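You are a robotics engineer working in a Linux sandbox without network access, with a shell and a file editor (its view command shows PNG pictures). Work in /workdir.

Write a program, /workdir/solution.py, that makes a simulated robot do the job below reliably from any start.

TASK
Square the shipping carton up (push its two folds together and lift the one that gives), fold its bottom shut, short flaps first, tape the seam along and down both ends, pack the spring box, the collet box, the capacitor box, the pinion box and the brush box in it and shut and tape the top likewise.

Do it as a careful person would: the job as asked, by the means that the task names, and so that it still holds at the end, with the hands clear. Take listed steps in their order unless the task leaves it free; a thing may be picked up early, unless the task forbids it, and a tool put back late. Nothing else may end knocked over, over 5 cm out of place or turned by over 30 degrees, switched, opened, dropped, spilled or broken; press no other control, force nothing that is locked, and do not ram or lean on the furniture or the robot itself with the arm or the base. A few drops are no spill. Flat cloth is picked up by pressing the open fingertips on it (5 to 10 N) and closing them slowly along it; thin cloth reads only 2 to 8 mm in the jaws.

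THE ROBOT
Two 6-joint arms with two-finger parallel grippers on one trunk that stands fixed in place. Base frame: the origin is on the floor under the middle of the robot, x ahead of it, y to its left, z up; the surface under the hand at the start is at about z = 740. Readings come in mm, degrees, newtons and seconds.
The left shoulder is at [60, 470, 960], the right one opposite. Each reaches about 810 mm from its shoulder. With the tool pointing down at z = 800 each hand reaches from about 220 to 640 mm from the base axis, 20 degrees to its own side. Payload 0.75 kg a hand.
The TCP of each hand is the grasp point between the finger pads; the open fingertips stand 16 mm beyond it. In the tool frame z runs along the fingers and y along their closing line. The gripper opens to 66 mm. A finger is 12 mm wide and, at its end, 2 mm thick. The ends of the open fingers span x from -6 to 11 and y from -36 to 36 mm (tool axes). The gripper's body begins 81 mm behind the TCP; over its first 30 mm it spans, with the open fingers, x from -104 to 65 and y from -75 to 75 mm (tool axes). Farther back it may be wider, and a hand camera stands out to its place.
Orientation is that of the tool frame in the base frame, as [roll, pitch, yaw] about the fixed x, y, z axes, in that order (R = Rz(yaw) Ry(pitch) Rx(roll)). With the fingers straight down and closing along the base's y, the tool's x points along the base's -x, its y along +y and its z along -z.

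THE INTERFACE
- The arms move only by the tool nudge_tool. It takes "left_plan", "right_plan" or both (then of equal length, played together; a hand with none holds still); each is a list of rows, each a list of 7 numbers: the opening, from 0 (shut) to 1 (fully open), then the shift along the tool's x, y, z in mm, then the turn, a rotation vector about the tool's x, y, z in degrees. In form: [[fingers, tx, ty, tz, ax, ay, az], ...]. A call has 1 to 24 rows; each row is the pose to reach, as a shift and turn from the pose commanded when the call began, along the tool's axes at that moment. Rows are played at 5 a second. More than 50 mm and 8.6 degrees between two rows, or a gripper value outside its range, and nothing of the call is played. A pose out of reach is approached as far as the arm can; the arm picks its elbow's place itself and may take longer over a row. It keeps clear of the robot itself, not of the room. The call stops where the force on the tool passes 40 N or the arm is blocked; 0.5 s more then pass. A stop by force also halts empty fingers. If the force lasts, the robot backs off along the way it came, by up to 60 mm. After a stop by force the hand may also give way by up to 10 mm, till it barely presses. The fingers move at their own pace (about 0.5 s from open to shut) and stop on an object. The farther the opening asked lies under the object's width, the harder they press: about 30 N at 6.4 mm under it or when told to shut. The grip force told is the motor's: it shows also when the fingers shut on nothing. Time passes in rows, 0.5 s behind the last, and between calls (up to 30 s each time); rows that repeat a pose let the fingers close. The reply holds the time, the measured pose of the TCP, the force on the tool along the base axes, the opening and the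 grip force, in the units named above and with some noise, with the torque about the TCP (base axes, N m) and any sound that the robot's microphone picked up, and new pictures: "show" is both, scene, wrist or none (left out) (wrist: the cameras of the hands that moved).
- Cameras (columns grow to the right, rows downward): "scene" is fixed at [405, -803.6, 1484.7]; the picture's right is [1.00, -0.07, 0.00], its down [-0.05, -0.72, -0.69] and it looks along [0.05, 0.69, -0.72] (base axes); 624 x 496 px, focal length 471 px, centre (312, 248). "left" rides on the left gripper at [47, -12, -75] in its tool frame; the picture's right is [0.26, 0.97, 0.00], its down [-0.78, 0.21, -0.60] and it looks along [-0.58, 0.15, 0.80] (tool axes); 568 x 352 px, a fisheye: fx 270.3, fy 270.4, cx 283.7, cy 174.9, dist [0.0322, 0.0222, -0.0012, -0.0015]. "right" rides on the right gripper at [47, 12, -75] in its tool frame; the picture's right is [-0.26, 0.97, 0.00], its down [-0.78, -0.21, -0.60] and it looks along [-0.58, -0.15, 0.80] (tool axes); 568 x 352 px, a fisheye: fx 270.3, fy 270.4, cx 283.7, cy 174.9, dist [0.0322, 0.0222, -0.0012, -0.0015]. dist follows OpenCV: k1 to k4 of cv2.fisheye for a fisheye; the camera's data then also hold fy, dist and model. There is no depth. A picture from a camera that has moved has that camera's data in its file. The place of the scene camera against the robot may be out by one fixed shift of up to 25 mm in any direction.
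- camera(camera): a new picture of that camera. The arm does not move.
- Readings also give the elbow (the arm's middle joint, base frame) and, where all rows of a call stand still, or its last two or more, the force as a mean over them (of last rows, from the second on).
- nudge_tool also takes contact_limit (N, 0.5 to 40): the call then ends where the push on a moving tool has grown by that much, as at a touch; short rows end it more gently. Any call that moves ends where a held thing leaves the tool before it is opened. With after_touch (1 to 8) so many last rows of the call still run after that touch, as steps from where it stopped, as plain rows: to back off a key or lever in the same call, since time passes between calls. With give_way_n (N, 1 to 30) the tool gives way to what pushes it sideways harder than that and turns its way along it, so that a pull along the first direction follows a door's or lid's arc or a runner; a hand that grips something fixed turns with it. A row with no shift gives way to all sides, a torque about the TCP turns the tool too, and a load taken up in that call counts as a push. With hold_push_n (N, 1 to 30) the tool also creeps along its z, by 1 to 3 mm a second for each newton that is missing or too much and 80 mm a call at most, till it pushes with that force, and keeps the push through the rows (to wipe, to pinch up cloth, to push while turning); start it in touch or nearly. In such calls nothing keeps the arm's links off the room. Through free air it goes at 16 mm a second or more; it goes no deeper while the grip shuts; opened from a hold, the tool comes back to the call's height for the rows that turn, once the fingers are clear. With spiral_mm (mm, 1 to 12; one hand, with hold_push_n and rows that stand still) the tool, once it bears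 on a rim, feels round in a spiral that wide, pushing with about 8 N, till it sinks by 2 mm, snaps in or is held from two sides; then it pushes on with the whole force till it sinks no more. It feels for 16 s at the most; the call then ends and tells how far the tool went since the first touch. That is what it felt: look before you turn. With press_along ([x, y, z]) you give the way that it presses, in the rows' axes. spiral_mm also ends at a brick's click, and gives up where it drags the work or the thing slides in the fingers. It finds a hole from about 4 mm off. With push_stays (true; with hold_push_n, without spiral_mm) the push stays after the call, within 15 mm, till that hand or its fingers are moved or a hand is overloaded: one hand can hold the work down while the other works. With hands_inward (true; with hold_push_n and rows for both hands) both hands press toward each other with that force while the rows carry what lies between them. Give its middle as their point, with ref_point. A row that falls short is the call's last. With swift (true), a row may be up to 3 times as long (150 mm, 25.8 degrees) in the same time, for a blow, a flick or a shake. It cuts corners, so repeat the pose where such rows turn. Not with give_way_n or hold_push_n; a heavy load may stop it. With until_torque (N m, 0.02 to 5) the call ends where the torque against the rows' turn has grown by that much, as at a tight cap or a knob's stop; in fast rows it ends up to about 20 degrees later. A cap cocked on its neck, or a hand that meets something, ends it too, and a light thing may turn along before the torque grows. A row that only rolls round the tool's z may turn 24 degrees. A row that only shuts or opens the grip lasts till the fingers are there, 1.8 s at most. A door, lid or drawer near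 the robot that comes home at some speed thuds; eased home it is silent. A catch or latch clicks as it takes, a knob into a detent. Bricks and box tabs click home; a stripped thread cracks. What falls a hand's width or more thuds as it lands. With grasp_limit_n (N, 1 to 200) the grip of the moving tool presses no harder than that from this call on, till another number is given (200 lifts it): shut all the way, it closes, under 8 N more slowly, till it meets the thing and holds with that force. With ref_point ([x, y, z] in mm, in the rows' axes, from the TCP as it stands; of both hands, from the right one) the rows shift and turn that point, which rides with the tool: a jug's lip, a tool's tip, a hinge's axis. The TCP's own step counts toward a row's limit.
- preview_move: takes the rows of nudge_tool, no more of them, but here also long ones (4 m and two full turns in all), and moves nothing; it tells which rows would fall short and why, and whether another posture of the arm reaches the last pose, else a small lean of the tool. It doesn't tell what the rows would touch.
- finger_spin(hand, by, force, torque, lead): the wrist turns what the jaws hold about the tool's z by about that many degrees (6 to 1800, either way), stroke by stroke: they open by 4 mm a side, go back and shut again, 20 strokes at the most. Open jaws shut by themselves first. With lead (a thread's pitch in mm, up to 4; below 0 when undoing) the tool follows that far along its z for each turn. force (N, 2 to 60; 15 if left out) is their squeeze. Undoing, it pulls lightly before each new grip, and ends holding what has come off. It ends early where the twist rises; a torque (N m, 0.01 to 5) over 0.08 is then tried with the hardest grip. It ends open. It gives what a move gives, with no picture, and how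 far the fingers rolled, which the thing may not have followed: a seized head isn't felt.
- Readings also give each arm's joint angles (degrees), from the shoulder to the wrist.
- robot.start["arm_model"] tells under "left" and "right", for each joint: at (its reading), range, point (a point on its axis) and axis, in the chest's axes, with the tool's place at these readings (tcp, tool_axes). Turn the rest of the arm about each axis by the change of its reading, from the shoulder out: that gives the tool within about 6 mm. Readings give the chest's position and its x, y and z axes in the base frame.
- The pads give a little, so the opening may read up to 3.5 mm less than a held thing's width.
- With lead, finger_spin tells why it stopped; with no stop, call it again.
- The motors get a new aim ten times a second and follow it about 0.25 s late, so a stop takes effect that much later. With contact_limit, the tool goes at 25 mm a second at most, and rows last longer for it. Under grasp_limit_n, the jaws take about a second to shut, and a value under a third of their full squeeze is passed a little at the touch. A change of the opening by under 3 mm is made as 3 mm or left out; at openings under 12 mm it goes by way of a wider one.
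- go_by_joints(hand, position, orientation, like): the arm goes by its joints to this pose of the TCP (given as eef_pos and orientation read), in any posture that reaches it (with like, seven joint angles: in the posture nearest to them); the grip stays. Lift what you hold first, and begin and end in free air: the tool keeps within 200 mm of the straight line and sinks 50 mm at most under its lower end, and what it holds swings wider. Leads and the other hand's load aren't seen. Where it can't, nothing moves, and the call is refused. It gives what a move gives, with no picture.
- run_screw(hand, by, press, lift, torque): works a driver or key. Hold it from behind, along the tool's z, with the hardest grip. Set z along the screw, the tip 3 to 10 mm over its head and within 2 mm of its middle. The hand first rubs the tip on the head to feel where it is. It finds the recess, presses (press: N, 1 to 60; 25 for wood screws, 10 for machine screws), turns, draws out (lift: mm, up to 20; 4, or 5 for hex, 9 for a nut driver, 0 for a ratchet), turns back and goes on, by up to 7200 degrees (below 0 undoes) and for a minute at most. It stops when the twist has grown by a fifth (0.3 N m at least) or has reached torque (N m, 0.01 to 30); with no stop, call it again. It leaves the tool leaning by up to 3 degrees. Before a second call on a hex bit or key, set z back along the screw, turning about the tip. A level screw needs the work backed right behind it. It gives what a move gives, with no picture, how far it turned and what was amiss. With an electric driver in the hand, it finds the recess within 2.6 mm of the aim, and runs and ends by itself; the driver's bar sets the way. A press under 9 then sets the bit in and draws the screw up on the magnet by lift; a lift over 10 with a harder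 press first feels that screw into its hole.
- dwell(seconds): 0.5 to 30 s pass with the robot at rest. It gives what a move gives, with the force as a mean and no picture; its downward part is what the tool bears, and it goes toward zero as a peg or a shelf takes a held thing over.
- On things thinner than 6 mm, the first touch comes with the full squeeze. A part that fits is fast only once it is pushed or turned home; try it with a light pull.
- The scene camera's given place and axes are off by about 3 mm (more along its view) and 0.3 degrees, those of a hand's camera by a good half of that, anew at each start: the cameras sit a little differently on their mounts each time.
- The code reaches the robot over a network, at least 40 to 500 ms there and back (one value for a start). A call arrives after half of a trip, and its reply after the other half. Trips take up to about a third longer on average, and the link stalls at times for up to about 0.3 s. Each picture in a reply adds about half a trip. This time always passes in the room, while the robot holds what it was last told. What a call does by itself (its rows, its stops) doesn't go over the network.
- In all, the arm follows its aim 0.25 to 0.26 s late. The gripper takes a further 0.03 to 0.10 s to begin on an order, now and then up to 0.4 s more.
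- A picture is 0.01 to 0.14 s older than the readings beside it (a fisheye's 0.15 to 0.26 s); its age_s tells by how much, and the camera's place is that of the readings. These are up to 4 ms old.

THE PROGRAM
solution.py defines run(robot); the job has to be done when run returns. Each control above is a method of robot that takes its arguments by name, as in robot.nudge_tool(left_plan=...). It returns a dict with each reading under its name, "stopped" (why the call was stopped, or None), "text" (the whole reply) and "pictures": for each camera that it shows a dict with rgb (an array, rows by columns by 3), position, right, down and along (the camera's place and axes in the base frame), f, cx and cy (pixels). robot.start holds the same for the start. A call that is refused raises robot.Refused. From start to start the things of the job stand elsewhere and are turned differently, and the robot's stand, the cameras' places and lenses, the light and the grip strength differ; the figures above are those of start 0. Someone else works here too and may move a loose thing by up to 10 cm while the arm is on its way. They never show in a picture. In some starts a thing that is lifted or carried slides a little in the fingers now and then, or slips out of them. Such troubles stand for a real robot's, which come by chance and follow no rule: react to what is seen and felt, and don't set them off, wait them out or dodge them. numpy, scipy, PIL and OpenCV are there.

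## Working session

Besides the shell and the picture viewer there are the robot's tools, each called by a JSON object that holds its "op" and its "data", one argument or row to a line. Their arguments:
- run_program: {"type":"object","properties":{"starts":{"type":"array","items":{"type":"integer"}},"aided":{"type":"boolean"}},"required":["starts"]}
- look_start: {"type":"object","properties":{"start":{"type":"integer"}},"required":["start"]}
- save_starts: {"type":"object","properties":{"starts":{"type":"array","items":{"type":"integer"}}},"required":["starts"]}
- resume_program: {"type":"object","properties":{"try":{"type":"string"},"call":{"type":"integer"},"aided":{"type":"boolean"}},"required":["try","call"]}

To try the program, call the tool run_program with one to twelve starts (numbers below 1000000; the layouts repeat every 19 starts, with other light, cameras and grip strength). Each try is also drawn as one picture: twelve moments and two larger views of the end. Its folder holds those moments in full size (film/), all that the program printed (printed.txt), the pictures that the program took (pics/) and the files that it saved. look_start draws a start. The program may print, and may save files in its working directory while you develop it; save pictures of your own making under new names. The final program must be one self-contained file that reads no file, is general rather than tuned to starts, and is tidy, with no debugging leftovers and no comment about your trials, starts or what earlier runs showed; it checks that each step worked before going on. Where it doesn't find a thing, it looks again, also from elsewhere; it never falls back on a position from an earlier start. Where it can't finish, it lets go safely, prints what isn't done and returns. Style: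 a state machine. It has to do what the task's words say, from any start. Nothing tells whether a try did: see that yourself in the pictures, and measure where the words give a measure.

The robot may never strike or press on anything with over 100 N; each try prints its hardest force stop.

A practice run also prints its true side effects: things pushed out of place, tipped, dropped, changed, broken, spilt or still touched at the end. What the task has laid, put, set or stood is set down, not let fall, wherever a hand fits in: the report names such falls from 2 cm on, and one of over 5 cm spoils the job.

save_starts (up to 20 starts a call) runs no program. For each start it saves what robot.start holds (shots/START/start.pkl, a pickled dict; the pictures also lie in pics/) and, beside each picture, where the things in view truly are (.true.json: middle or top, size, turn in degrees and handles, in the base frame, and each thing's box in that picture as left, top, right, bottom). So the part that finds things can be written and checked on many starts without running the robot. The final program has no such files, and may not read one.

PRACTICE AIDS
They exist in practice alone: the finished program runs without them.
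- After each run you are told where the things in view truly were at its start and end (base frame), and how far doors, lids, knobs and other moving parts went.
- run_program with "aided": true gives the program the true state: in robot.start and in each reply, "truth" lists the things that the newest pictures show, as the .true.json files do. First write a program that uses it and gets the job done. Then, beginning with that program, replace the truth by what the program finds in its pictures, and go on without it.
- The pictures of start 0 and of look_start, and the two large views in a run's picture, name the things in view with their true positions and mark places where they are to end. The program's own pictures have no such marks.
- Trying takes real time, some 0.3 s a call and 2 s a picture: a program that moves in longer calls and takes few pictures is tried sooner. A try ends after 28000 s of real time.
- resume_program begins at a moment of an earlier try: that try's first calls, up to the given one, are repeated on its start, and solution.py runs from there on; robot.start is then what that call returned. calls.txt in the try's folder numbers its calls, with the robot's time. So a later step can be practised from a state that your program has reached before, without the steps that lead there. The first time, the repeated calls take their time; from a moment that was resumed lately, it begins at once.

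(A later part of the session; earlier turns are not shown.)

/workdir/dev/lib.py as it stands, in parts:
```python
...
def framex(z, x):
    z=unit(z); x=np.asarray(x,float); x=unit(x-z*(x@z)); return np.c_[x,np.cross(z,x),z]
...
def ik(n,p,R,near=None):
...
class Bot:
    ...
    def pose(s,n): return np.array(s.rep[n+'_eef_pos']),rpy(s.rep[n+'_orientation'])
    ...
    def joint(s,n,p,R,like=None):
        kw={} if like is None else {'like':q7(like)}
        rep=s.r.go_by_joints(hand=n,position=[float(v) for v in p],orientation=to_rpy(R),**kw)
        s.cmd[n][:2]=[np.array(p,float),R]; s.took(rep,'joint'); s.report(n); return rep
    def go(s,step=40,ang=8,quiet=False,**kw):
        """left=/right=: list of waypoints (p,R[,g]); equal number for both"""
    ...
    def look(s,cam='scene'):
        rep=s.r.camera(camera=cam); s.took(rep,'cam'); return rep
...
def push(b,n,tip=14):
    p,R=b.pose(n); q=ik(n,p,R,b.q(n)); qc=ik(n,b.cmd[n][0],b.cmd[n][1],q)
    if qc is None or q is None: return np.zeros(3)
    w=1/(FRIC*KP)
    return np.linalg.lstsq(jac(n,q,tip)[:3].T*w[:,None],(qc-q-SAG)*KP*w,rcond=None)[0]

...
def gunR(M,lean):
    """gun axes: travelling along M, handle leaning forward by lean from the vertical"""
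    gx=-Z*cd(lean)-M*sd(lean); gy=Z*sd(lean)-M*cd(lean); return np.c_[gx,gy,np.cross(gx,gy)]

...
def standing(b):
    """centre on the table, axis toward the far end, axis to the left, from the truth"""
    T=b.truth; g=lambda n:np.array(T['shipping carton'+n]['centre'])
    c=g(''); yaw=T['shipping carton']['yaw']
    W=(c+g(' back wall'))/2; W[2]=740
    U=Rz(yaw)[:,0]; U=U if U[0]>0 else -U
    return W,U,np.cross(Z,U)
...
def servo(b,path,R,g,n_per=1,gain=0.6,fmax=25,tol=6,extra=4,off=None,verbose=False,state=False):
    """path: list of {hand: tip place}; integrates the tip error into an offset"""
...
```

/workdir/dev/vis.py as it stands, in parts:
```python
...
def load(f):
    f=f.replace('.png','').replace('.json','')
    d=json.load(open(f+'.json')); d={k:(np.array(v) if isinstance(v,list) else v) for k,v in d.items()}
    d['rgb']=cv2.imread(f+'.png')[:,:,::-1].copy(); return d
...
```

View /workdir/view/a.png

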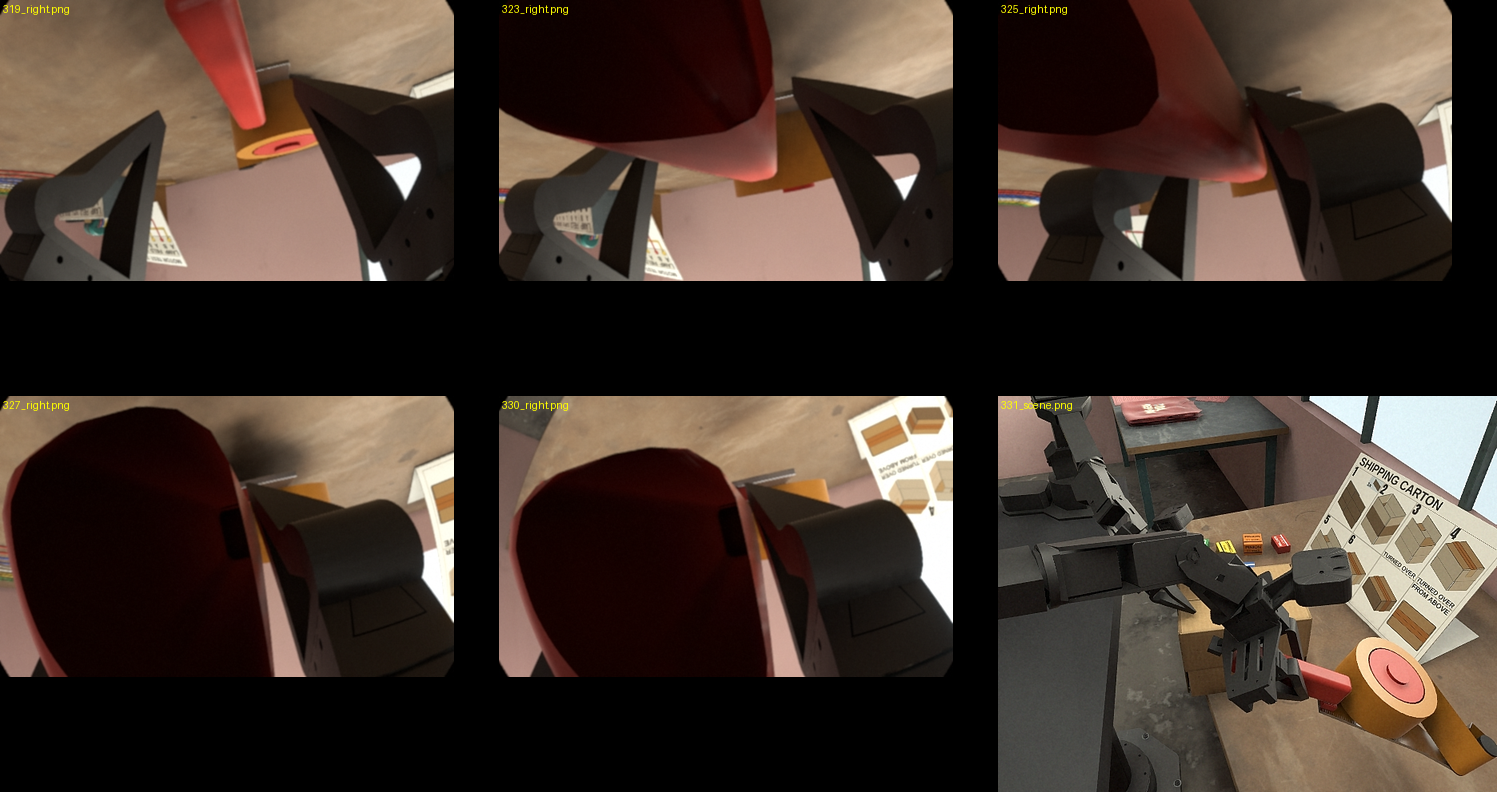

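```bash
cd /workdir
cat >> dev/lib.py <<'E'

def roller(b):
    t=b.truth['red tape gun']; G=np.array(t['centre']); h=np.array(t['handles'][0])
    return t
E
cat > solution.py <<'E'
import sys; sys.path.insert(0,'/workdir/dev')
from lib import *
def run(robot):
    b=Bot(robot,('039_start18',276))
    W,U,L=standing(b); H=174.5
    P=lambda u,l,h: W+u*U+l*L+(H+h)*Z
    relp=np.array([-215,35,-5.]); relR=framex([0.865,0,-0.5],[-1,0,0])
    def T(u,h,lam=30,F=(0,0,0)):
        A=gunR(-U,lam); p=P(u,0,h)+A@relp; return p,A@relR
    def show():
        b.look(); t=b.truth['red tape gun']; p,R=b.pose('right'); r=p-R@relR.T@relp-P(0,0,0)
        print('#',b.ncall,'roller',np.array([r@U,r@L,r[2]]),'F',push(b,'right'),{k:v for k,v in t.items() if k not in('box','size','name')},b.truth['shipping carton']['centre'])
    for a in ((160,60),(124,-45),(0,12)): print(ik('right',*T(*a)))
    b.go(quiet=True,right=([470,-330,1150],None))
    b.joint('right',*T(160,90),like=ik('right',*T(160,90))); show()
    for u,h in ((155,20),(150,-25),(135,-25),(125,-25),(118,-25),(118,-10),(118,10),(112,22),(95,22),(70,22),(40,22)):
        b.go(quiet=True,step=6,right=T(u,h)); show()
E
```

```text
(no output)
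```

{"op": "resume_program", "data": {
  "try": "runs/039_start18",
  "call": 276,
  "aided": true
}}

```text
start 18: the program crashed; ended at 373 s after 2 calls; force stops 0; side effects: sp carton back bottom is still touched; sp carton front bottom is still touched; sp gun is still touched; picture: runs/040_start18/film.png
truly, at the start (base frame, mm): shipping carton middle [463.0, -45.0, 742.0], turned -90.0 degrees; spring box middle [440.0, 269.0, 753.0], turned -82.0 degrees; shipping carton inside top [421.0, -45.0, 818.0], turned -90.0 degrees; collet box middle [370.0, 283.0, 755.0], turned -106.0 degrees; capacitor box middle [462.0, 148.0, 756.0], turned -169.0 degrees; pinion box middle [515.0, 281.0, 758.0], turned -7.0 degrees; brush box middle [593.0, 277.0, 752.0], turned 98.0 degrees; shipping carton front bottom flap middle [377.0, -44.0, 742.0], turned to 0.0 degrees (shut 90.0, open 0.0); shipping carton back bottom flap middle [376.0, -194.0, 751.0], turned to 0.0 degrees (shut 90.0, open 0.0); shipping carton left bottom flap middle [381.0, -9.0, 748.0], turned to 0.0 degrees (shut 90.0, open 0.0); shipping carton right bottom flap middle [380.0, -229.0, 744.0], turned to -0.0 degrees (shut 90.0, open 0.0); shipping carton left wall middle [463.0, -10.0, 748.0], turned to 2.0 degrees (shut 90.0, open 0.0); shipping carton back wall middle [462.0, -195.0, 751.0], turned to 178.0 degrees (shut 90.0, open 0.0); shipping carton right wall middle [462.0, -230.0, 744.0], turned to 2.0 degrees (shut 90.0, open 0.0); shipping carton front top flap middle [550.0, -45.0, 742.0], turned to 0.0 degrees (shut 90.0, open 0.0); shipping carton left top flap middle [546.0, -10.0, 748.0], turned to 0.0 degrees (shut 90.0, open 0.0)
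truly, at the end (base frame, mm): shipping carton middle [419.0, -170.0, 864.0], turned -1.0 degrees; spring box middle [440.0, 269.0, 753.0], turned -82.0 degrees; shipping carton inside top [421.0, -93.0, 906.0], turned -1.0 degrees; collet box middle [370.0, 283.0, 755.0], turned -106.0 degrees; capacitor box middle [466.0, 166.0, 756.0], turned 173.0 degrees; pinion box middle [515.0, 281.0, 758.0], turned -7.0 degrees; shipping carton left bottom flap middle [348.0, -92.0, 908.0], turned to 90.0 degrees (shut 90.0, open 0.0); shipping carton left wall middle [309.0, -91.0, 864.0], turned to 89.5 degrees (shut 90.0, open 0.0); shipping carton front bottom flap middle [420.0, -132.0, 912.0], turned to 90.3 degrees (shut 90.0, open 0.0); shipping carton back bottom flap middle [422.0, -54.0, 912.0], turned to 90.3 degrees (shut 90.0, open 0.0); red tape gun middle [538.0, -332.0, 1107.0], turned -12.0 degrees; shipping carton back wall middle [423.0, -16.0, 864.0], turned to 90.5 degrees (shut 90.0, open 0.0); shipping carton right bottom flap middle [495.0, -94.0, 908.0], turned to 90.0 degrees (shut 90.0, open 0.0); shipping carton left top flap middle [309.0, -91.0, 781.0], turned to 0.0 degrees (shut 90.0, open 0.0); shipping carton front top flap middle [419.0, -170.0, 778.0], turned to -0.1 degrees (shut 90.0, open 0.0); shipping carton back top flap middle [423.0, -18.0, 778.0], turned to 2.6 degrees (shut 90.0, open 0.0)
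truly, parts that move: shipping carton front bottom flap turns from 90 (shut) to 0 (open) degrees: 0 at the start, 0 to 90.3 on the way, 90.3 at the end; shipping carton back bottom flap turns from 90 (shut) to 0 (open) degrees: 0 at the start, 0 to 90.3 on the way, 90.3 at the end; shipping carton left bottom flap turns from 90 (shut) to 0 (open) degrees: 0 at the start, 0 to 90 on the way, 90 at the end; shipping carton right bottom flap turns from 90 (shut) to 0 (open) degrees: -0 at the start, -0 to 90 on the way, 90 at the end; shipping carton left wall turns from 90 (shut) to 0 (open) degrees: 2 at the start, 2 to 89.6 on the way, 89.5 at the end; shipping carton back wall turns from 90 (shut) to 0 (open) degrees: 178 at the start, 90.4 to 178 on the way, 90.5 at the end; shipping carton right wall turns from 90 (shut) to 0 (open) degrees: 2 at the start, 2 to 89.6 on the way, 89.5 at the end; shipping carton front top flap turns from 90 (shut) to 0 (open) degrees: 0 at the start, -0.9 to 0 on the way, -0.1 at the end
[ 38.4  24.5  42.    6.7  72.7 121.6]
[ 41.5  13.2  79.7   6.1  46.  121.7]
[ 55.5  -2.7  89.3  -6.2  52.3 140.2]
Traceback (most recent call last):
  File "solution.py", line 15, in run
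    b.joint('right',*T(160,90),like=ik('right',*T(160,90))); show()
    ~~~~~~~^^^^^^^^^^^^^^^^^^^^^^^^^^^^^^^^^^^^^^^^^^^^^^^^
  File "/workdir/dev/lib.py", line 77, in joint
    rep=s.r.go_by_joints(hand=n,position=[float(v) for v in p],orientation=to_rpy(R),**kw)
Refused: it found no way there; nothing moved
```

```bash
cd /workdir && python3 - <<'E'
s=open('solution.py').read()
s=s.replace("b.joint('right',*T(160,90),like=ik('right',*T(160,90))); show()","p,R=T(160,70); b.go(ang=6,step=20,right=[(p-150*L,R),(p,R)]); show()")
s=s.replace("    for a in ((160,60),(124,-45),(0,12)): print(ik('right',*T(*a)))\n","")
open('solution.py','w').write(s)
E
```

```text
(no output)
```

{"op": "resume_program", "data": {
  "try": "runs/039_start18",
  "call": 276,
  "aided": true
}}

```text
start 18: the program ran to its end; ended at 403 s after 25 calls; force stops 0; side effects: sp carton back bottom is still touched; sp carton front bottom is still touched; sp gun is still touched; picture: runs/041_start18/film.png
truly, at the start (base frame, mm): shipping carton middle [463.0, -45.0, 742.0], turned -90.0 degrees; spring box middle [440.0, 269.0, 753.0], turned -82.0 degrees; shipping carton inside top [421.0, -45.0, 818.0], turned -90.0 degrees; collet box middle [370.0, 283.0, 755.0], turned -106.0 degrees; capacitor box middle [462.0, 148.0, 756.0], turned -169.0 degrees; pinion box middle [515.0, 281.0, 758.0], turned -7.0 degrees; brush box middle [593.0, 277.0, 752.0], turned 98.0 degrees; shipping carton front bottom flap middle [377.0, -44.0, 742.0], turned to 0.0 degrees (shut 90.0, open 0.0); shipping carton back bottom flap middle [376.0, -194.0, 751.0], turned to 0.0 degrees (shut 90.0, open 0.0); shipping carton left bottom flap middle [381.0, -9.0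, 748.0], turned to 0.0 degrees (shut 90.0, open 0.0); shipping carton right bottom flap middle [380.0, -229.0, 744.0], turned to -0.0 degrees (shut 90.0, open 0.0); shipping carton left wall middle [463.0, -10.0, 748.0], turned to 2.0 degrees (shut 90.0, open 0.0); shipping carton back wall middle [462.0, -195.0, 751.0], turned to 178.0 degrees (shut 90.0, open 0.0); shipping carton right wall middle [462.0, -230.0, 744.0], turned to 2.0 degrees (shut 90.0, open 0.0); shipping carton front top flap middle [550.0, -45.0, 742.0], turned to 0.0 degrees (shut 90.0, open 0.0); shipping carton left top flap middle [546.0, -10.0, 748.0], turned to 0.0 degrees (shut 90.0, open 0.0)
truly, at the end (base frame, mm): shipping carton middle [416.0, -174.0, 864.0], turned -2.0 degrees; spring box middle [440.0, 269.0, 753.0], turned -82.0 degrees; shipping carton inside top [419.0, -97.0, 906.0], turned -2.0 degrees; collet box middle [370.0, 283.0, 755.0], turned -106.0 degrees; capacitor box middle [466.0, 166.0, 756.0], turned 173.0 degrees; pinion box middle [515.0, 281.0, 758.0], turned -7.0 degrees; brush box middle [593.0, 277.0, 752.0], turned 98.0 degrees; shipping carton left bottom flap middle [346.0, -95.0, 908.0], turned to 90.0 degrees (shut 90.0, open 0.0); shipping carton left wall middle [308.0, -93.0, 864.0], turned to 89.6 degrees (shut 90.0, open 0.0); shipping carton front bottom flap middle [418.0, -136.0, 912.0], turned to 90.3 degrees (shut 90.0, open 0.0); shipping carton back bottom flap middle [421.0, -59.0, 912.0], turned to 90.3 degrees (shut 90.0, open 0.0); red tape gun middle [442.0, -101.0, 1072.0], turned -5.0 degrees; shipping carton back wall middle [423.0, -21.0, 864.0], turned to 90.4 degrees (shut 90.0, open 0.0); shipping carton right bottom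 flap middle [493.0, -100.0, 908.0], turned to 90.0 degrees (shut 90.0, open 0.0); shipping carton left top flap middle [308.0, -93.0, 781.0], turned to 0.0 degrees (shut 90.0, open 0.0); shipping carton front top flap middle [416.0, -173.0, 778.0], turned to 1.6 degrees (shut 90.0, open 0.0)
truly, parts that move: shipping carton front bottom flap turns from 90 (shut) to 0 (open) degrees: 0 at the start, 0 to 90.3 on the way, 90.3 at the end; shipping carton back bottom flap turns from 90 (shut) to 0 (open) degrees: 0 at the start, 0 to 90.3 on the way, 90.3 at the end; shipping carton left bottom flap turns from 90 (shut) to 0 (open) degrees: 0 at the start, 0 to 90 on the way, 90 at the end; shipping carton right bottom flap turns from 90 (shut) to 0 (open) degrees: -0 at the start, -0 to 90 on the way, 90 at the end; shipping carton left wall turns from 90 (shut) to 0 (open) degrees: 2 at the start, 2 to 89.6 on the way, 89.6 at the end; shipping carton back wall turns from 90 (shut) to 0 (open) degrees: 178 at the start, 90.4 to 178 on the way, 90.4 at the end; shipping carton right wall turns from 90 (shut) to 0 (open) degrees: 2 at the start, 2 to 89.6 on the way, 89.6 at the end; shipping carton front top flap turns from 90 (shut) to 0 (open) degrees: 0 at the start, -0.1 to 1.7 on the way, 1.6 at the end
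21.9 stops so far: 1, the hardest at 40 N
# 279 roller [152.4  -6.1  44.8] F [-0.7 -0.6  3.5] {'centre': [553.0, -102.0, 1109.0], 'yaw': -5.0, 'tilt': 88, 'foot_top_z': [943.0, 1275.0], 'handles': [[496.0, -98.0, 1185.0]]} [419.0, -170.0, 864.0]
# 281 roller [148.7  -8.7 -17. ] F [-3.7 -2.6 12.4] {'centre': [551.0, -103.0, 1047.0], 'yaw': -7.0, 'tilt': 87, 'foot_top_z': [880.0, 1213.0], 'handles': [[495.0, -97.0, 1124.0]]} [419.0, -170.0, 864.0]
# 283 roller [142.7 -10.5 -60.6] F [-3.6 -2.3 12.8] {'centre': [545.0, -105.0, 1003.0], 'yaw': -7.0, 'tilt': 87, 'foot_top_z': [837.0, 1170.0], 'handles': [[490.0, -99.0, 1080.0]]} [419.0, -170.0, 864.0]
# 285 roller [140.2 -15.9 -54.7] F [-8.1 -3.5 11.7] {'centre': [539.0, -110.0, 1009.0], 'yaw': -7.0, 'tilt': 87, 'foot_top_z': [842.0, 1175.0], 'handles': [[481.0, -104.0, 1084.0]]} [419.0, -171.0, 864.0]
# 287 roller [136.4 -18.6 -50.6] F [-10.1  -3.8  10.4] {'centre': [534.0, -113.0, 1012.0], 'yaw': -7.0, 'tilt': 88, 'foot_top_z': [846.0, 1178.0], 'handles': [[474.0, -107.0, 1086.0]]} [417.0, -173.0, 865.0]
# 289 roller [132.1 -20.7 -49.5] F [-10.6  -3.4  10.3] {'centre': [530.0, -115.0, 1014.0], 'yaw': -7.0, 'tilt': 88, 'foot_top_z': [848.0, 1179.0], 'handles': [[469.0, -108.0, 1087.0]]} [415.0, -173.0, 866.0]
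# 291 roller [125.9 -25.3 -43.2] F [-10.4  -3.4  11.3] {'centre': [526.0, -117.0, 1021.0], 'yaw': -9.0, 'tilt': 87, 'foot_top_z': [856.0, 1187.0], 'handles': [[466.0, -110.0, 1094.0]]} [414.0, -175.0, 865.0]
# 293 roller [119.5 -18.8 -20.9] F [-6.3 -2.1  8.7] {'centre': [520.0, -111.0, 1043.0], 'yaw': -8.0, 'tilt': 87, 'foot_top_z': [878.0, 1209.0], 'handles': [[460.0, -105.0, 1117.0]]} [416.0, -174.0, 864.0]
# 295 roller [118.3 -20.8 -12.5] F [-9.  -3.8 11.8] {'centre': [519.0, -112.0, 1052.0], 'yaw': -9.0, 'tilt': 87, 'foot_top_z': [886.0, 1217.0], 'handles': [[458.0, -105.0, 1125.0]]} [415.0, -174.0, 865.0]
# 297 roller [108.3 -16.5   0.7] F [-7.8 -2.2  8.3] {'centre': [504.0, -107.0, 1067.0], 'yaw': -6.0, 'tilt': 88, 'foot_top_z': [903.0, 1231.0], 'handles': [[440.0, -101.0, 1137.0]]} [416.0, -174.0, 864.0]
# 299 roller [73.6 -5.6  7.4] F [-2.6 -0.9  4.6] {'centre': [473.0, -101.0, 1072.0], 'yaw': -5.0, 'tilt': 88, 'foot_top_z': [908.0, 1236.0], 'handles': [[409.0, -97.0, 1143.0]]} [416.0, -174.0, 864.0]
# 301 roller [43.5 -6.   7.9] F [-2.4 -0.7  4.6] {'centre': [442.0, -101.0, 1072.0], 'yaw': -5.0, 'tilt': 88, 'foot_top_z': [908.0, 1236.0], 'handles': [[378.0, -96.0, 1143.0]]} [416.0, -174.0, 864.0]
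```

View /workdir/runs/041_start18/film.png

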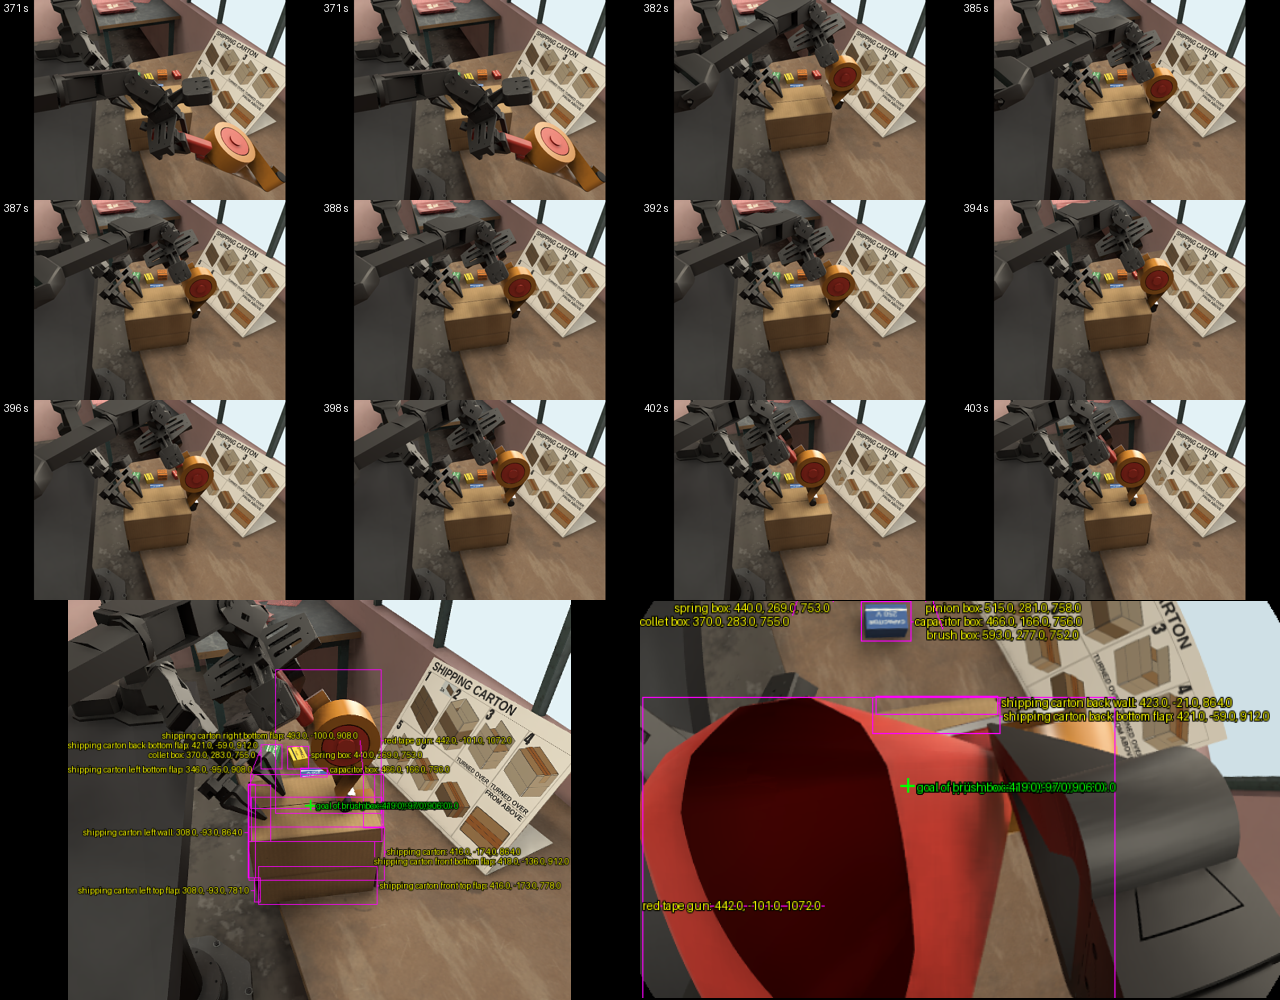

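```bash
cd /workdir && cat > dev/crop.py <<'E'
import sys
from PIL import Image, ImageDraw
out,cols,s,box=sys.argv[1],int(sys.argv[2]),float(sys.argv[3]),[int(v) for v in sys.argv[4].split(',')]
fs=sys.argv[5:]; w,h=int((box[2]-box[0])*s),int((box[3]-box[1])*s)
M=Image.new('RGB',(w*min(cols,len(fs)),h*((len(fs)+cols-1)//cols)))
for j,f in enumerate(fs):
    im=Image.open(f).convert('RGB').crop(box).resize((w,h),Image.LANCZOS); ImageDraw.Draw(im).text((3,3),f.split('/')[-1],fill=(255,255,0)); M.paste(im,(j%cols*w,j//cols*h))
M.save(out)
E
P=runs/041_start18/pics; python3 dev/crop.py view/a.png 3 2.2 200,130,430,370 $(ls $P/*_scene.png | tail -8 | sed -n '1p;3p;5p;6p;7p;8p')
```

```text
(no output)
```

View /workdir/view/a.png

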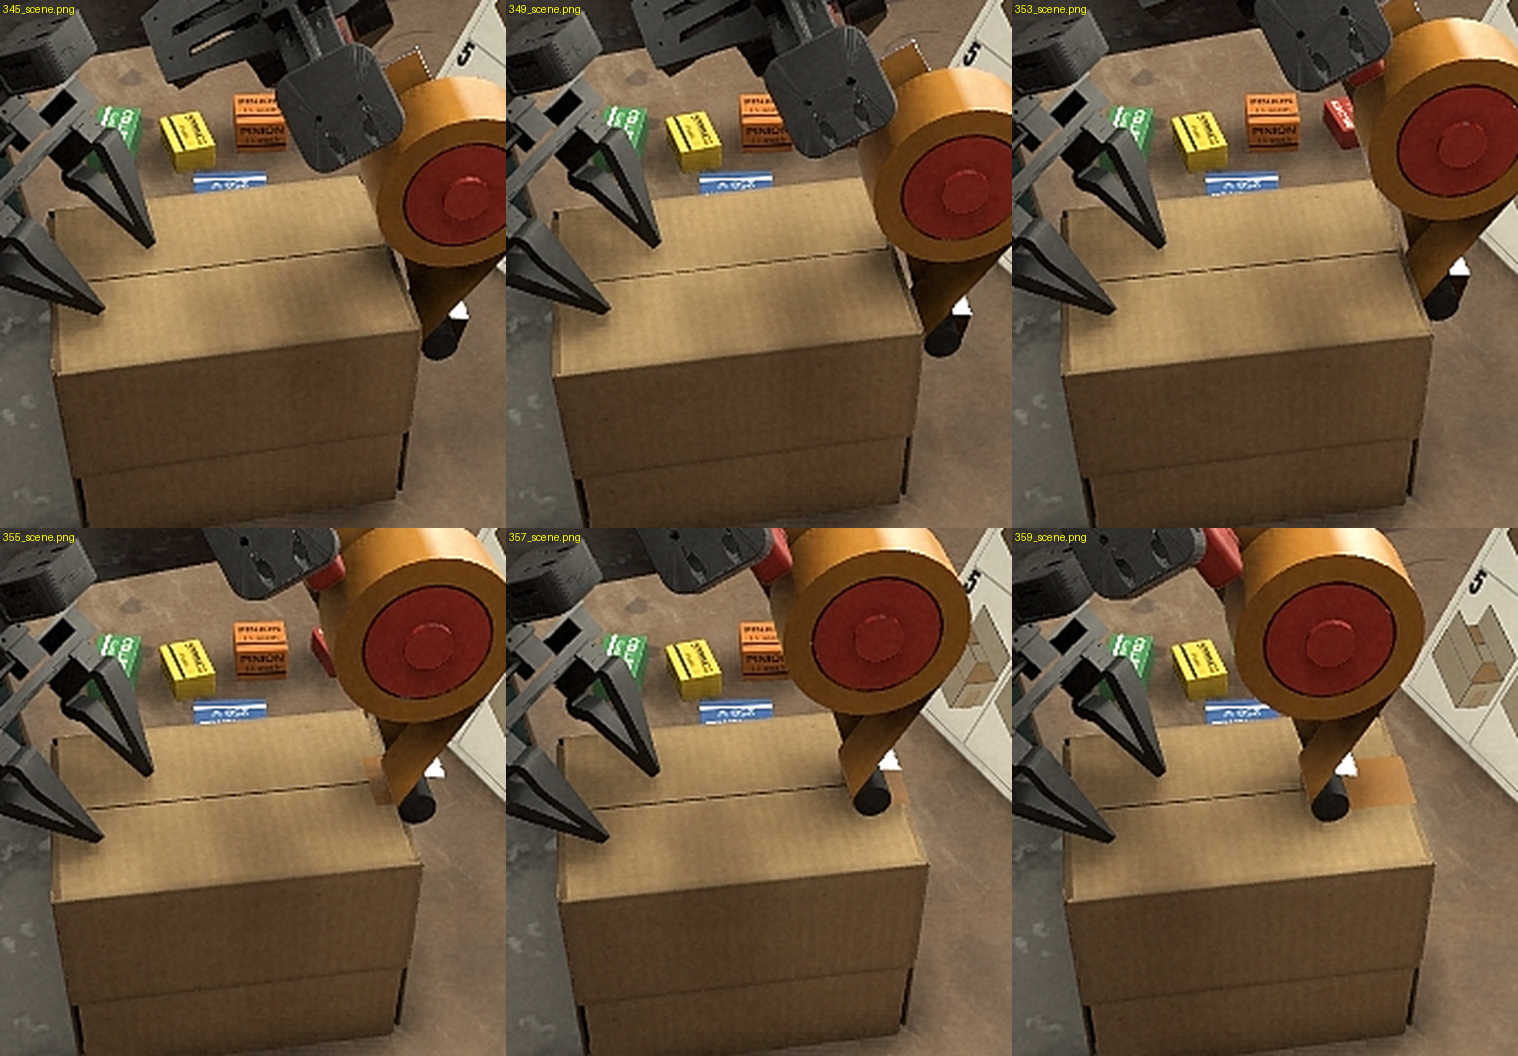

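```bash
cd /workdir
python3 - <<'E'
import pickle
lg=pickle.load(open('/workdir/runs/041_start18/log.pkl','rb'))
print(sorted({t['name'] for e in lg[-12:] for t in e['rep'].get('truth',[])}))
for e in lg[-24:]:
    t=[l for l in e['rep']['text'].split('\n') if not l.startswith(('left_','right_','chest','clock','stops so'))]
    if t: print(e['n'],t)
E
cat > solution.py <<'E'
import sys; sys.path.insert(0,'/workdir/dev')
from lib import *
def run(robot):
    b=Bot(robot,('041_start18',301))
    W,U,L=standing(b); H=174.5
    P=lambda u,l,h: W+u*U+l*L+(H+h)*Z
    relp=np.array([-215,35,-5.]); relR=framex([0.865,0,-0.5],[-1,0,0])
    def T(u,h,lam=30,F=(0,0,0)):
        A=gunR(-U,lam); p=P(u,0,h)+A@relp; return p,A@relR
    def show():
        b.look(); t=b.truth['red tape gun']; p,R=b.pose('right'); r=p-R@relR.T@relp-P(0,0,0); c=b.truth['shipping carton']
        print('#',b.ncall,'roller',np.array([r@U,r@L,r[2]]),'F',push(b,'right'),c['centre'],c['yaw'],c['tilt'],b.truth['shipping carton front bottom flap']['now'],b.truth['shipping carton back bottom flap']['now'])
    p=b.cmd['left'][0]
    b.go(quiet=True,step=8,left=(p+75*Z,None)); show()
    b.go(quiet=True,step=20,left=(p+75*Z+250*L,None)); show()
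    for u,h in ((10,22),(-30,22),(-70,22),(-100,22),(-120,22),(-130,15),(-125,0),(-120,-15),(-120,-35),(-150,-35),(-170,30)):
        b.go(quiet=True,step=6,right=T(u,h)); show()
E
```

```text
['brush box', 'capacitor box', 'collet box', 'pinion box', 'red tape gun', 'shipping carton', 'shipping carton back bottom flap', 'shipping carton back wall', 'shipping carton front bottom flap', 'shipping carton front top flap', 'shipping carton inside', 'shipping carton left bottom flap', 'shipping carton left top flap', 'shipping carton left wall', 'shipping carton right bottom flap', 'shipping carton right top flap', 'shipping carton right wall', 'spring box']
278 ["right joints allow a turn about the tool's z of: [50.0, -290.0]"]
279 ['taken']
280 ["right joints allow a turn about the tool's z of: [50.0, -290.0]"]
281 ['taken']
282 ["right joints allow a turn about the tool's z of: [50.0, -290.0]"]
283 ['taken']
284 ["right joints allow a turn about the tool's z of: [50.0, -290.0]"]
285 ['taken']
286 ["right joints allow a turn about the tool's z of: [50.0, -290.0]"]
287 ['taken']
288 ["right joints allow a turn about the tool's z of: [50.0, -290.0]"]
289 ['taken']
290 ["right joints allow a turn about the tool's z of: [50.0, -290.0]"]
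291 ['taken']
292 ["right joints allow a turn about the tool's z of: [50.0, -300.0]"]
293 ['taken']
294 ["right joints allow a turn about the tool's z of: [50.0, -300.0]"]
295 ['taken']
296 ["right joints allow a turn about the tool's z of: [50.0, -300.0]"]
297 ['taken']
298 ["right joints allow a turn about the tool's z of: [40.0, -300.0]", 'heard: rip']
299 ['taken']
300 ["right joints allow a turn about the tool's z of: [40.0, -300.0]", 'heard: rip']
301 ['taken']
```

{"op": "resume_program", "data": {
  "try": "runs/041_start18",
  "call": 301,
  "aided": true
}}

```text
start 18: the program crashed; ended at 430 s after 22 calls; force stops 0; side effects: sp gun is still touched; picture: runs/042_start18/film.png
truly, at the start (base frame, mm): shipping carton middle [463.0, -45.0, 742.0], turned -90.0 degrees; spring box middle [440.0, 269.0, 753.0], turned -82.0 degrees; shipping carton inside top [421.0, -45.0, 818.0], turned -90.0 degrees; collet box middle [370.0, 283.0, 755.0], turned -106.0 degrees; capacitor box middle [462.0, 148.0, 756.0], turned -169.0 degrees; pinion box middle [515.0, 281.0, 758.0], turned -7.0 degrees; brush box middle [593.0, 277.0, 752.0], turned 98.0 degrees; shipping carton front bottom flap middle [377.0, -44.0, 742.0], turned to 0.0 degrees (shut 90.0, open 0.0); shipping carton back bottom flap middle [376.0, -194.0, 751.0], turned to 0.0 degrees (shut 90.0, open 0.0); shipping carton left bottom flap middle [381.0, -9.0, 748.0], turned to 0.0 degrees (shut 90.0, open 0.0); shipping carton right bottom flap middle [380.0, -229.0, 744.0], turned to -0.0 degrees (shut 90.0, open 0.0); shipping carton left wall middle [463.0, -10.0, 748.0], turned to 2.0 degrees (shut 90.0, open 0.0); shipping carton back wall middle [462.0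, -195.0, 751.0], turned to 178.0 degrees (shut 90.0, open 0.0); shipping carton right wall middle [462.0, -230.0, 744.0], turned to 2.0 degrees (shut 90.0, open 0.0); shipping carton front top flap middle [550.0, -45.0, 742.0], turned to 0.0 degrees (shut 90.0, open 0.0); shipping carton left top flap middle [546.0, -10.0, 748.0], turned to 0.0 degrees (shut 90.0, open 0.0)
truly, at the end (base frame, mm): shipping carton middle [418.0, -174.0, 864.0], turned -2.0 degrees; spring box middle [440.0, 269.0, 753.0], turned -82.0 degrees; shipping carton inside top [421.0, -97.0, 906.0], turned -2.0 degrees; collet box middle [370.0, 283.0, 755.0], turned -106.0 degrees; capacitor box middle [466.0, 166.0, 756.0], turned 173.0 degrees; pinion box middle [515.0, 281.0, 758.0], turned -7.0 degrees; brush box middle [593.0, 277.0, 752.0], turned 98.0 degrees; red tape gun middle [267.0, -101.0, 1011.0], turned -8.0 degrees; shipping carton left bottom flap middle [348.0, -94.0, 908.0], turned to 89.9 degrees (shut 90.0, open 0.0); shipping carton left wall middle [310.0, -92.0, 864.0], turned to 89.6 degrees (shut 90.0, open 0.0); shipping carton back wall middle [425.0, -20.0, 864.0], turned to 90.4 degrees (shut 90.0, open 0.0); shipping carton back bottom flap middle [423.0, -58.0, 912.0], turned to 90.2 degrees (shut 90.0, open 0.0); shipping carton front bottom flap middle [419.0, -135.0, 912.0], turned to 90.2 degrees (shut 90.0, open 0.0); shipping carton left top flap middle [310.0, -92.0, 782.0], turned to 0.0 degrees (shut 90.0, open 0.0); shipping carton right bottom flap middle [495.0, -99.0, 908.0], turned to 89.9 degrees (shut 90.0, open 0.0); shipping carton right wall middle [533.0, -101.0, 864.0], turned to 89.6 degrees (shut 90.0, open 0.0)
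truly, parts that move: shipping carton front bottom flap turns from 90 (shut) to 0 (open) degrees: 0 at the start, 0 to 90.3 on the way, 90.2 at the end; shipping carton back bottom flap turns from 90 (shut) to 0 (open) degrees: 0 at the start, 0 to 90.3 on the way, 90.2 at the end; shipping carton left bottom flap turns from 90 (shut) to 0 (open) degrees: 0 at the start, 0 to 90 on the way, 89.9 at the end; shipping carton right bottom flap turns from 90 (shut) to 0 (open) degrees: -0 at the start, -0 to 90 on the way, 89.9 at the end; shipping carton left wall turns from 90 (shut) to 0 (open) degrees: 2 at the start, 2 to 89.6 on the way, 89.6 at the end; shipping carton back wall turns from 90 (shut) to 0 (open) degrees: 178 at the start, 90.4 to 178 on the way, 90.4 at the end; shipping carton right wall turns from 90 (shut) to 0 (open) degrees: 2 at the start, 2 to 89.6 on the way, 89.6 at the end; shipping carton front top flap turns from 90 (shut) to 0 (open) degrees: 0 at the start, -0.1 to 1.7 on the way, 1 at the end
# 303 roller [43.7 -0.5  7.9] F [-2.  -0.6  4.2] [416.0, -173.0, 864.0] -2.0 90 90.3 90.3
# 305 roller [43.6 -0.4  8. ] F [-2.3 -1.   3.7] [416.0, -173.0, 864.0] -2.0 90 90.3 90.3
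# 307 roller [11.8 -4.   8.4] F [-1.9 -0.9  5.2] [416.0, -173.0, 864.0] -2.0 90 90.2 90.3
# 309 roller [-28.7  -3.5   9.1] F [-1.9 -1.2  5.5] [416.0, -173.0, 864.0] -2.0 90 90.2 90.3
# 311 roller [-70.7  -3.2   9.3] F [-1.6 -1.7  5.2] [416.0, -173.0, 864.0] -2.0 90 90.2 90.3
# 313 roller [-100.9   -3.7    9.6] F [-1.2 -0.8  5.4] [416.0, -173.0, 864.0] -2.0 90 90.2 90.3
# 315 roller [-122.8   -4.     7.3] F [-1.4 -2.1  6.2] [416.0, -173.0, 864.0] -2.0 90 90.2 90.2
# 317 roller [-133.8   -6.4   -2.9] F [-1.9 -2.6  9.2] [416.0, -173.0, 864.0] -2.0 90 90.2 90.2
# 319 roller [-133.6   -4.9  -16.9] F [ 1.1 -0.6  6.5] [416.0, -173.0, 864.0] -2.0 90 90.2 90.2
# 321 roller [-129.3   -4.8  -30.8] F [ 1.8 -0.   5.1] [416.0, -173.0, 864.0] -2.0 90 90.2 90.2
# 323 roller [-129.5   -4.3  -47.9] F [2.6 1.4 3.4] [418.0, -173.0, 864.0] -2.0 90 90.2 90.2
Traceback (most recent call last):
  File "solution.py", line 17, in run
    b.go(quiet=True,step=6,right=T(u,h)); show()
    ~~~~^^^^^^^^^^^^^^^^^^^^^^^^^^^^^^^^
  File "/workdir/dev/lib.py", line 104, in go
    if not inlim(q2): raise RuntimeError(f'out of reach {n} {p} {q2}')
                      ^^^^^^^^^^^^^^^^^^^^^^^^^^^^^^^^^^^^^^^^^^^^^^^^
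RuntimeError: out of reach right [ 198.6  -84.8 1083.2] [ 80.4 -12.4 108.7 -27.9  50.8 175.6]
```

```bash
cd /workdir && cat > dev/heard.py <<'E'
import pickle,sys,glob
f=sorted(glob.glob('/workdir/runs/*'))[-1] if len(sys.argv)<3 else '/workdir/runs/'+sys.argv[2]
for e in pickle.load(open(f+'/log.pkl','rb')):
    t=[l for l in e['rep']['text'].split('\n') if 'heard' in l]
    if t and e['n']>=int(sys.argv[1]): print(e['n'],t[0],end='; ')
print()
E
python3 dev/heard.py 0; P=runs/042_start18/pics; python3 dev/crop.py view/a.png 3 1.8 130,130,420,370 $(ls $P/*_scene.png | tail -8 | sed -n '1p;3p;5p;6p;7p;8p')
```

```text
298 heard: rip; 300 heard: rip; 302 heard: rip; 306 heard: rip; 312 heard: snap; 
```

View /workdir/view/a.png

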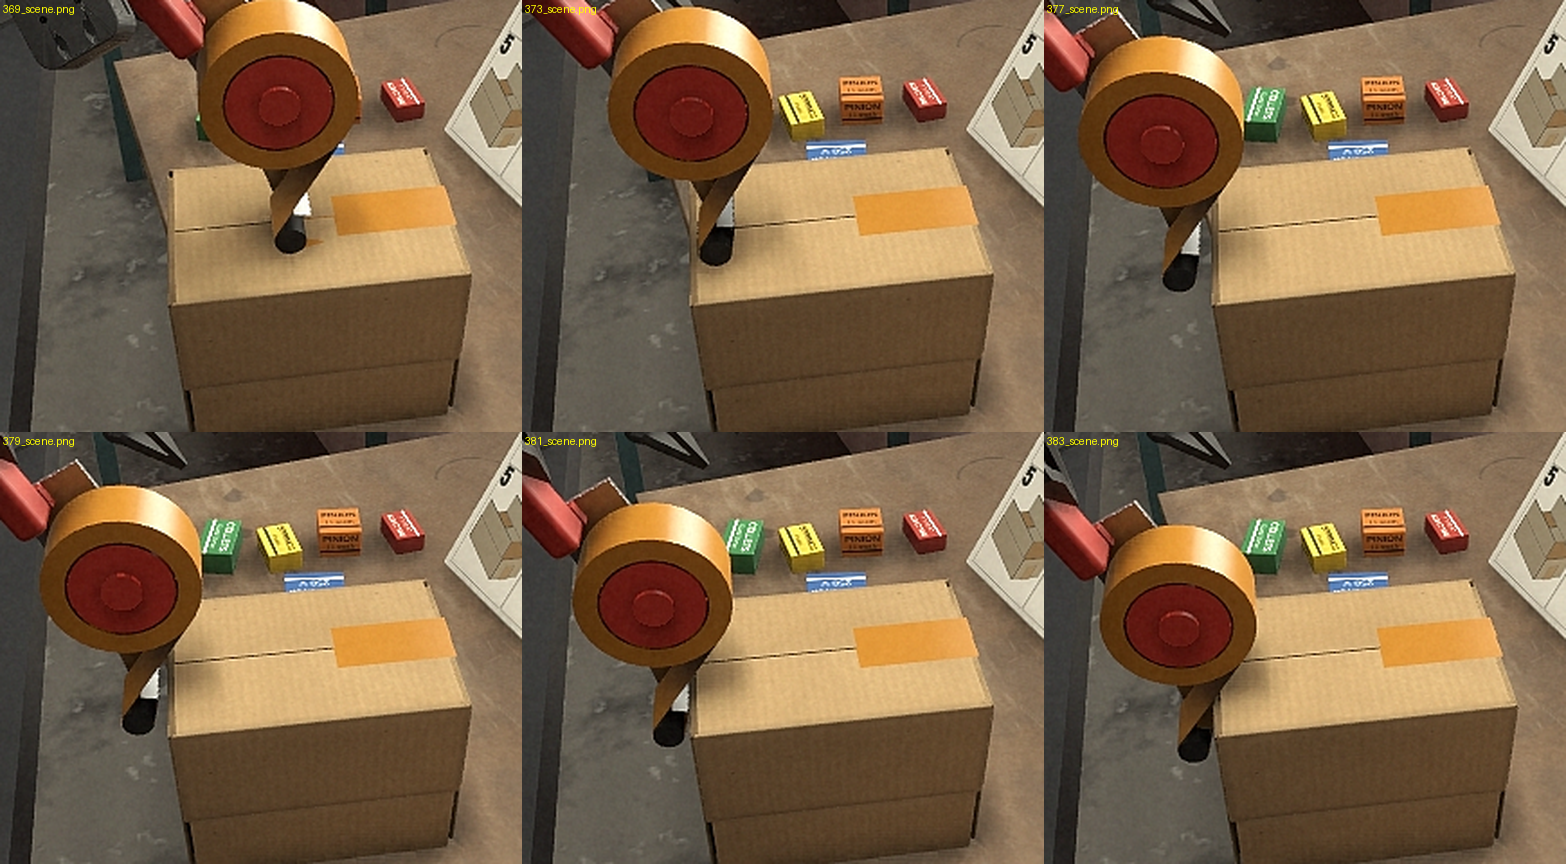

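```bash
cd /workdir
cat > solution.py <<'E'
import sys; sys.path.insert(0,'/workdir/dev')
from lib import *
def run(robot):
    b=Bot(robot,('042_start18',323))
    b.go(quiet=True,right=[(b.cmd['right'][0]+[-10,0,110],None),(b.cmd['right'][0]+[120,-250,110],None)])
    R=framex([0.1,-0.8,-0.6],[0,0,-1])
    b.go(left=[([450,150,1000],None),([640,-20,930],R)]); b.look('left')
    b.go(left=[([590,-20,930],None)]); b.look('left')
E
```

```text
(no output)
```

{"op": "resume_program", "data": {
  "try": "runs/042_start18",
  "call": 323,
  "aided": true
}}

```text
start 18: the program crashed; ended at 433 s after 1 calls; force stops 0; side effects: sp gun is still touched; picture: runs/043_start18/film.png
truly, at the start (base frame, mm): shipping carton middle [463.0, -45.0, 742.0], turned -90.0 degrees; spring box middle [440.0, 269.0, 753.0], turned -82.0 degrees; shipping carton inside top [421.0, -45.0, 818.0], turned -90.0 degrees; collet box middle [370.0, 283.0, 755.0], turned -106.0 degrees; capacitor box middle [462.0, 148.0, 756.0], turned -169.0 degrees; pinion box middle [515.0, 281.0, 758.0], turned -7.0 degrees; brush box middle [593.0, 277.0, 752.0], turned 98.0 degrees; shipping carton front bottom flap middle [377.0, -44.0, 742.0], turned to 0.0 degrees (shut 90.0, open 0.0); shipping carton back bottom flap middle [376.0, -194.0, 751.0], turned to 0.0 degrees (shut 90.0, open 0.0); shipping carton left bottom flap middle [381.0, -9.0, 748.0], turned to 0.0 degrees (shut 90.0, open 0.0); shipping carton right bottom flap middle [380.0, -229.0, 744.0], turned to -0.0 degrees (shut 90.0, open 0.0); shipping carton left wall middle [463.0, -10.0, 748.0], turned to 2.0 degrees (shut 90.0, open 0.0); shipping carton back wall middle [462.0, -195.0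, 751.0], turned to 178.0 degrees (shut 90.0, open 0.0); shipping carton right wall middle [462.0, -230.0, 744.0], turned to 2.0 degrees (shut 90.0, open 0.0); shipping carton front top flap middle [550.0, -45.0, 742.0], turned to 0.0 degrees (shut 90.0, open 0.0); shipping carton left top flap middle [546.0, -10.0, 748.0], turned to 0.0 degrees (shut 90.0, open 0.0)
truly, at the end (base frame, mm): shipping carton middle [418.0, -174.0, 864.0], turned -2.0 degrees; spring box middle [440.0, 269.0, 753.0], turned -82.0 degrees; shipping carton inside top [421.0, -97.0, 906.0], turned -2.0 degrees; collet box middle [370.0, 283.0, 755.0], turned -106.0 degrees; capacitor box middle [466.0, 166.0, 756.0], turned 173.0 degrees; pinion box middle [515.0, 281.0, 758.0], turned -7.0 degrees; brush box middle [593.0, 277.0, 752.0], turned 98.0 degrees; red tape gun middle [390.0, -346.0, 1123.0], turned -3.0 degrees; shipping carton back wall middle [425.0, -20.0, 864.0], turned to 90.4 degrees (shut 90.0, open 0.0); shipping carton back bottom flap middle [424.0, -58.0, 912.0], turned to 90.2 degrees (shut 90.0, open 0.0); shipping carton left bottom flap middle [348.0, -94.0, 908.0], turned to 89.9 degrees (shut 90.0, open 0.0); shipping carton left wall middle [310.0, -92.0, 864.0], turned to 89.6 degrees (shut 90.0, open 0.0); shipping carton right bottom flap middle [495.0, -99.0, 908.0], turned to 89.9 degrees (shut 90.0, open 0.0); shipping carton front bottom flap middle [420.0, -135.0, 912.0], turned to 90.2 degrees (shut 90.0, open 0.0); shipping carton left top flap middle [310.0, -92.0, 782.0], turned to 0.0 degrees (shut 90.0, open 0.0); shipping carton right top flap middle [533.0, -101.0, 782.0], turned to -0.0 degrees (shut 90.0, open 0.0)
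truly, parts that move: shipping carton front bottom flap turns from 90 (shut) to 0 (open) degrees: 0 at the start, 0 to 90.3 on the way, 90.2 at the end; shipping carton back bottom flap turns from 90 (shut) to 0 (open) degrees: 0 at the start, 0 to 90.3 on the way, 90.2 at the end; shipping carton left bottom flap turns from 90 (shut) to 0 (open) degrees: 0 at the start, 0 to 90 on the way, 89.9 at the end; shipping carton right bottom flap turns from 90 (shut) to 0 (open) degrees: -0 at the start, -0 to 90 on the way, 89.9 at the end; shipping carton left wall turns from 90 (shut) to 0 (open) degrees: 2 at the start, 2 to 89.6 on the way, 89.6 at the end; shipping carton back wall turns from 90 (shut) to 0 (open) degrees: 178 at the start, 90.4 to 178 on the way, 90.4 at the end; shipping carton right wall turns from 90 (shut) to 0 (open) degrees: 2 at the start, 2 to 89.6 on the way, 89.6 at the end; shipping carton front top flap turns from 90 (shut) to 0 (open) degrees: 0 at the start, 0 to 1.6 on the way, 1 at the end
Traceback (most recent call last):
  File "solution.py", line 7, in run
    b.go(left=[([450,150,1000],None),([640,-20,930],R)]); b.look('left')
    ~~~~^^^^^^^^^^^^^^^^^^^^^^^^^^^^^^^^^^^^^^^^^^^^^^^^
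  File "/workdir/dev/lib.py", line 104, in go
    if not inlim(q2): raise RuntimeError(f'out of reach {n} {p} {q2}')
                      ^^^^^^^^^^^^^^^^^^^^^^^^^^^^^^^^^^^^^^^^^^^^^^^^
RuntimeError: out of reach left [612.9   4.3 940. ] None
```

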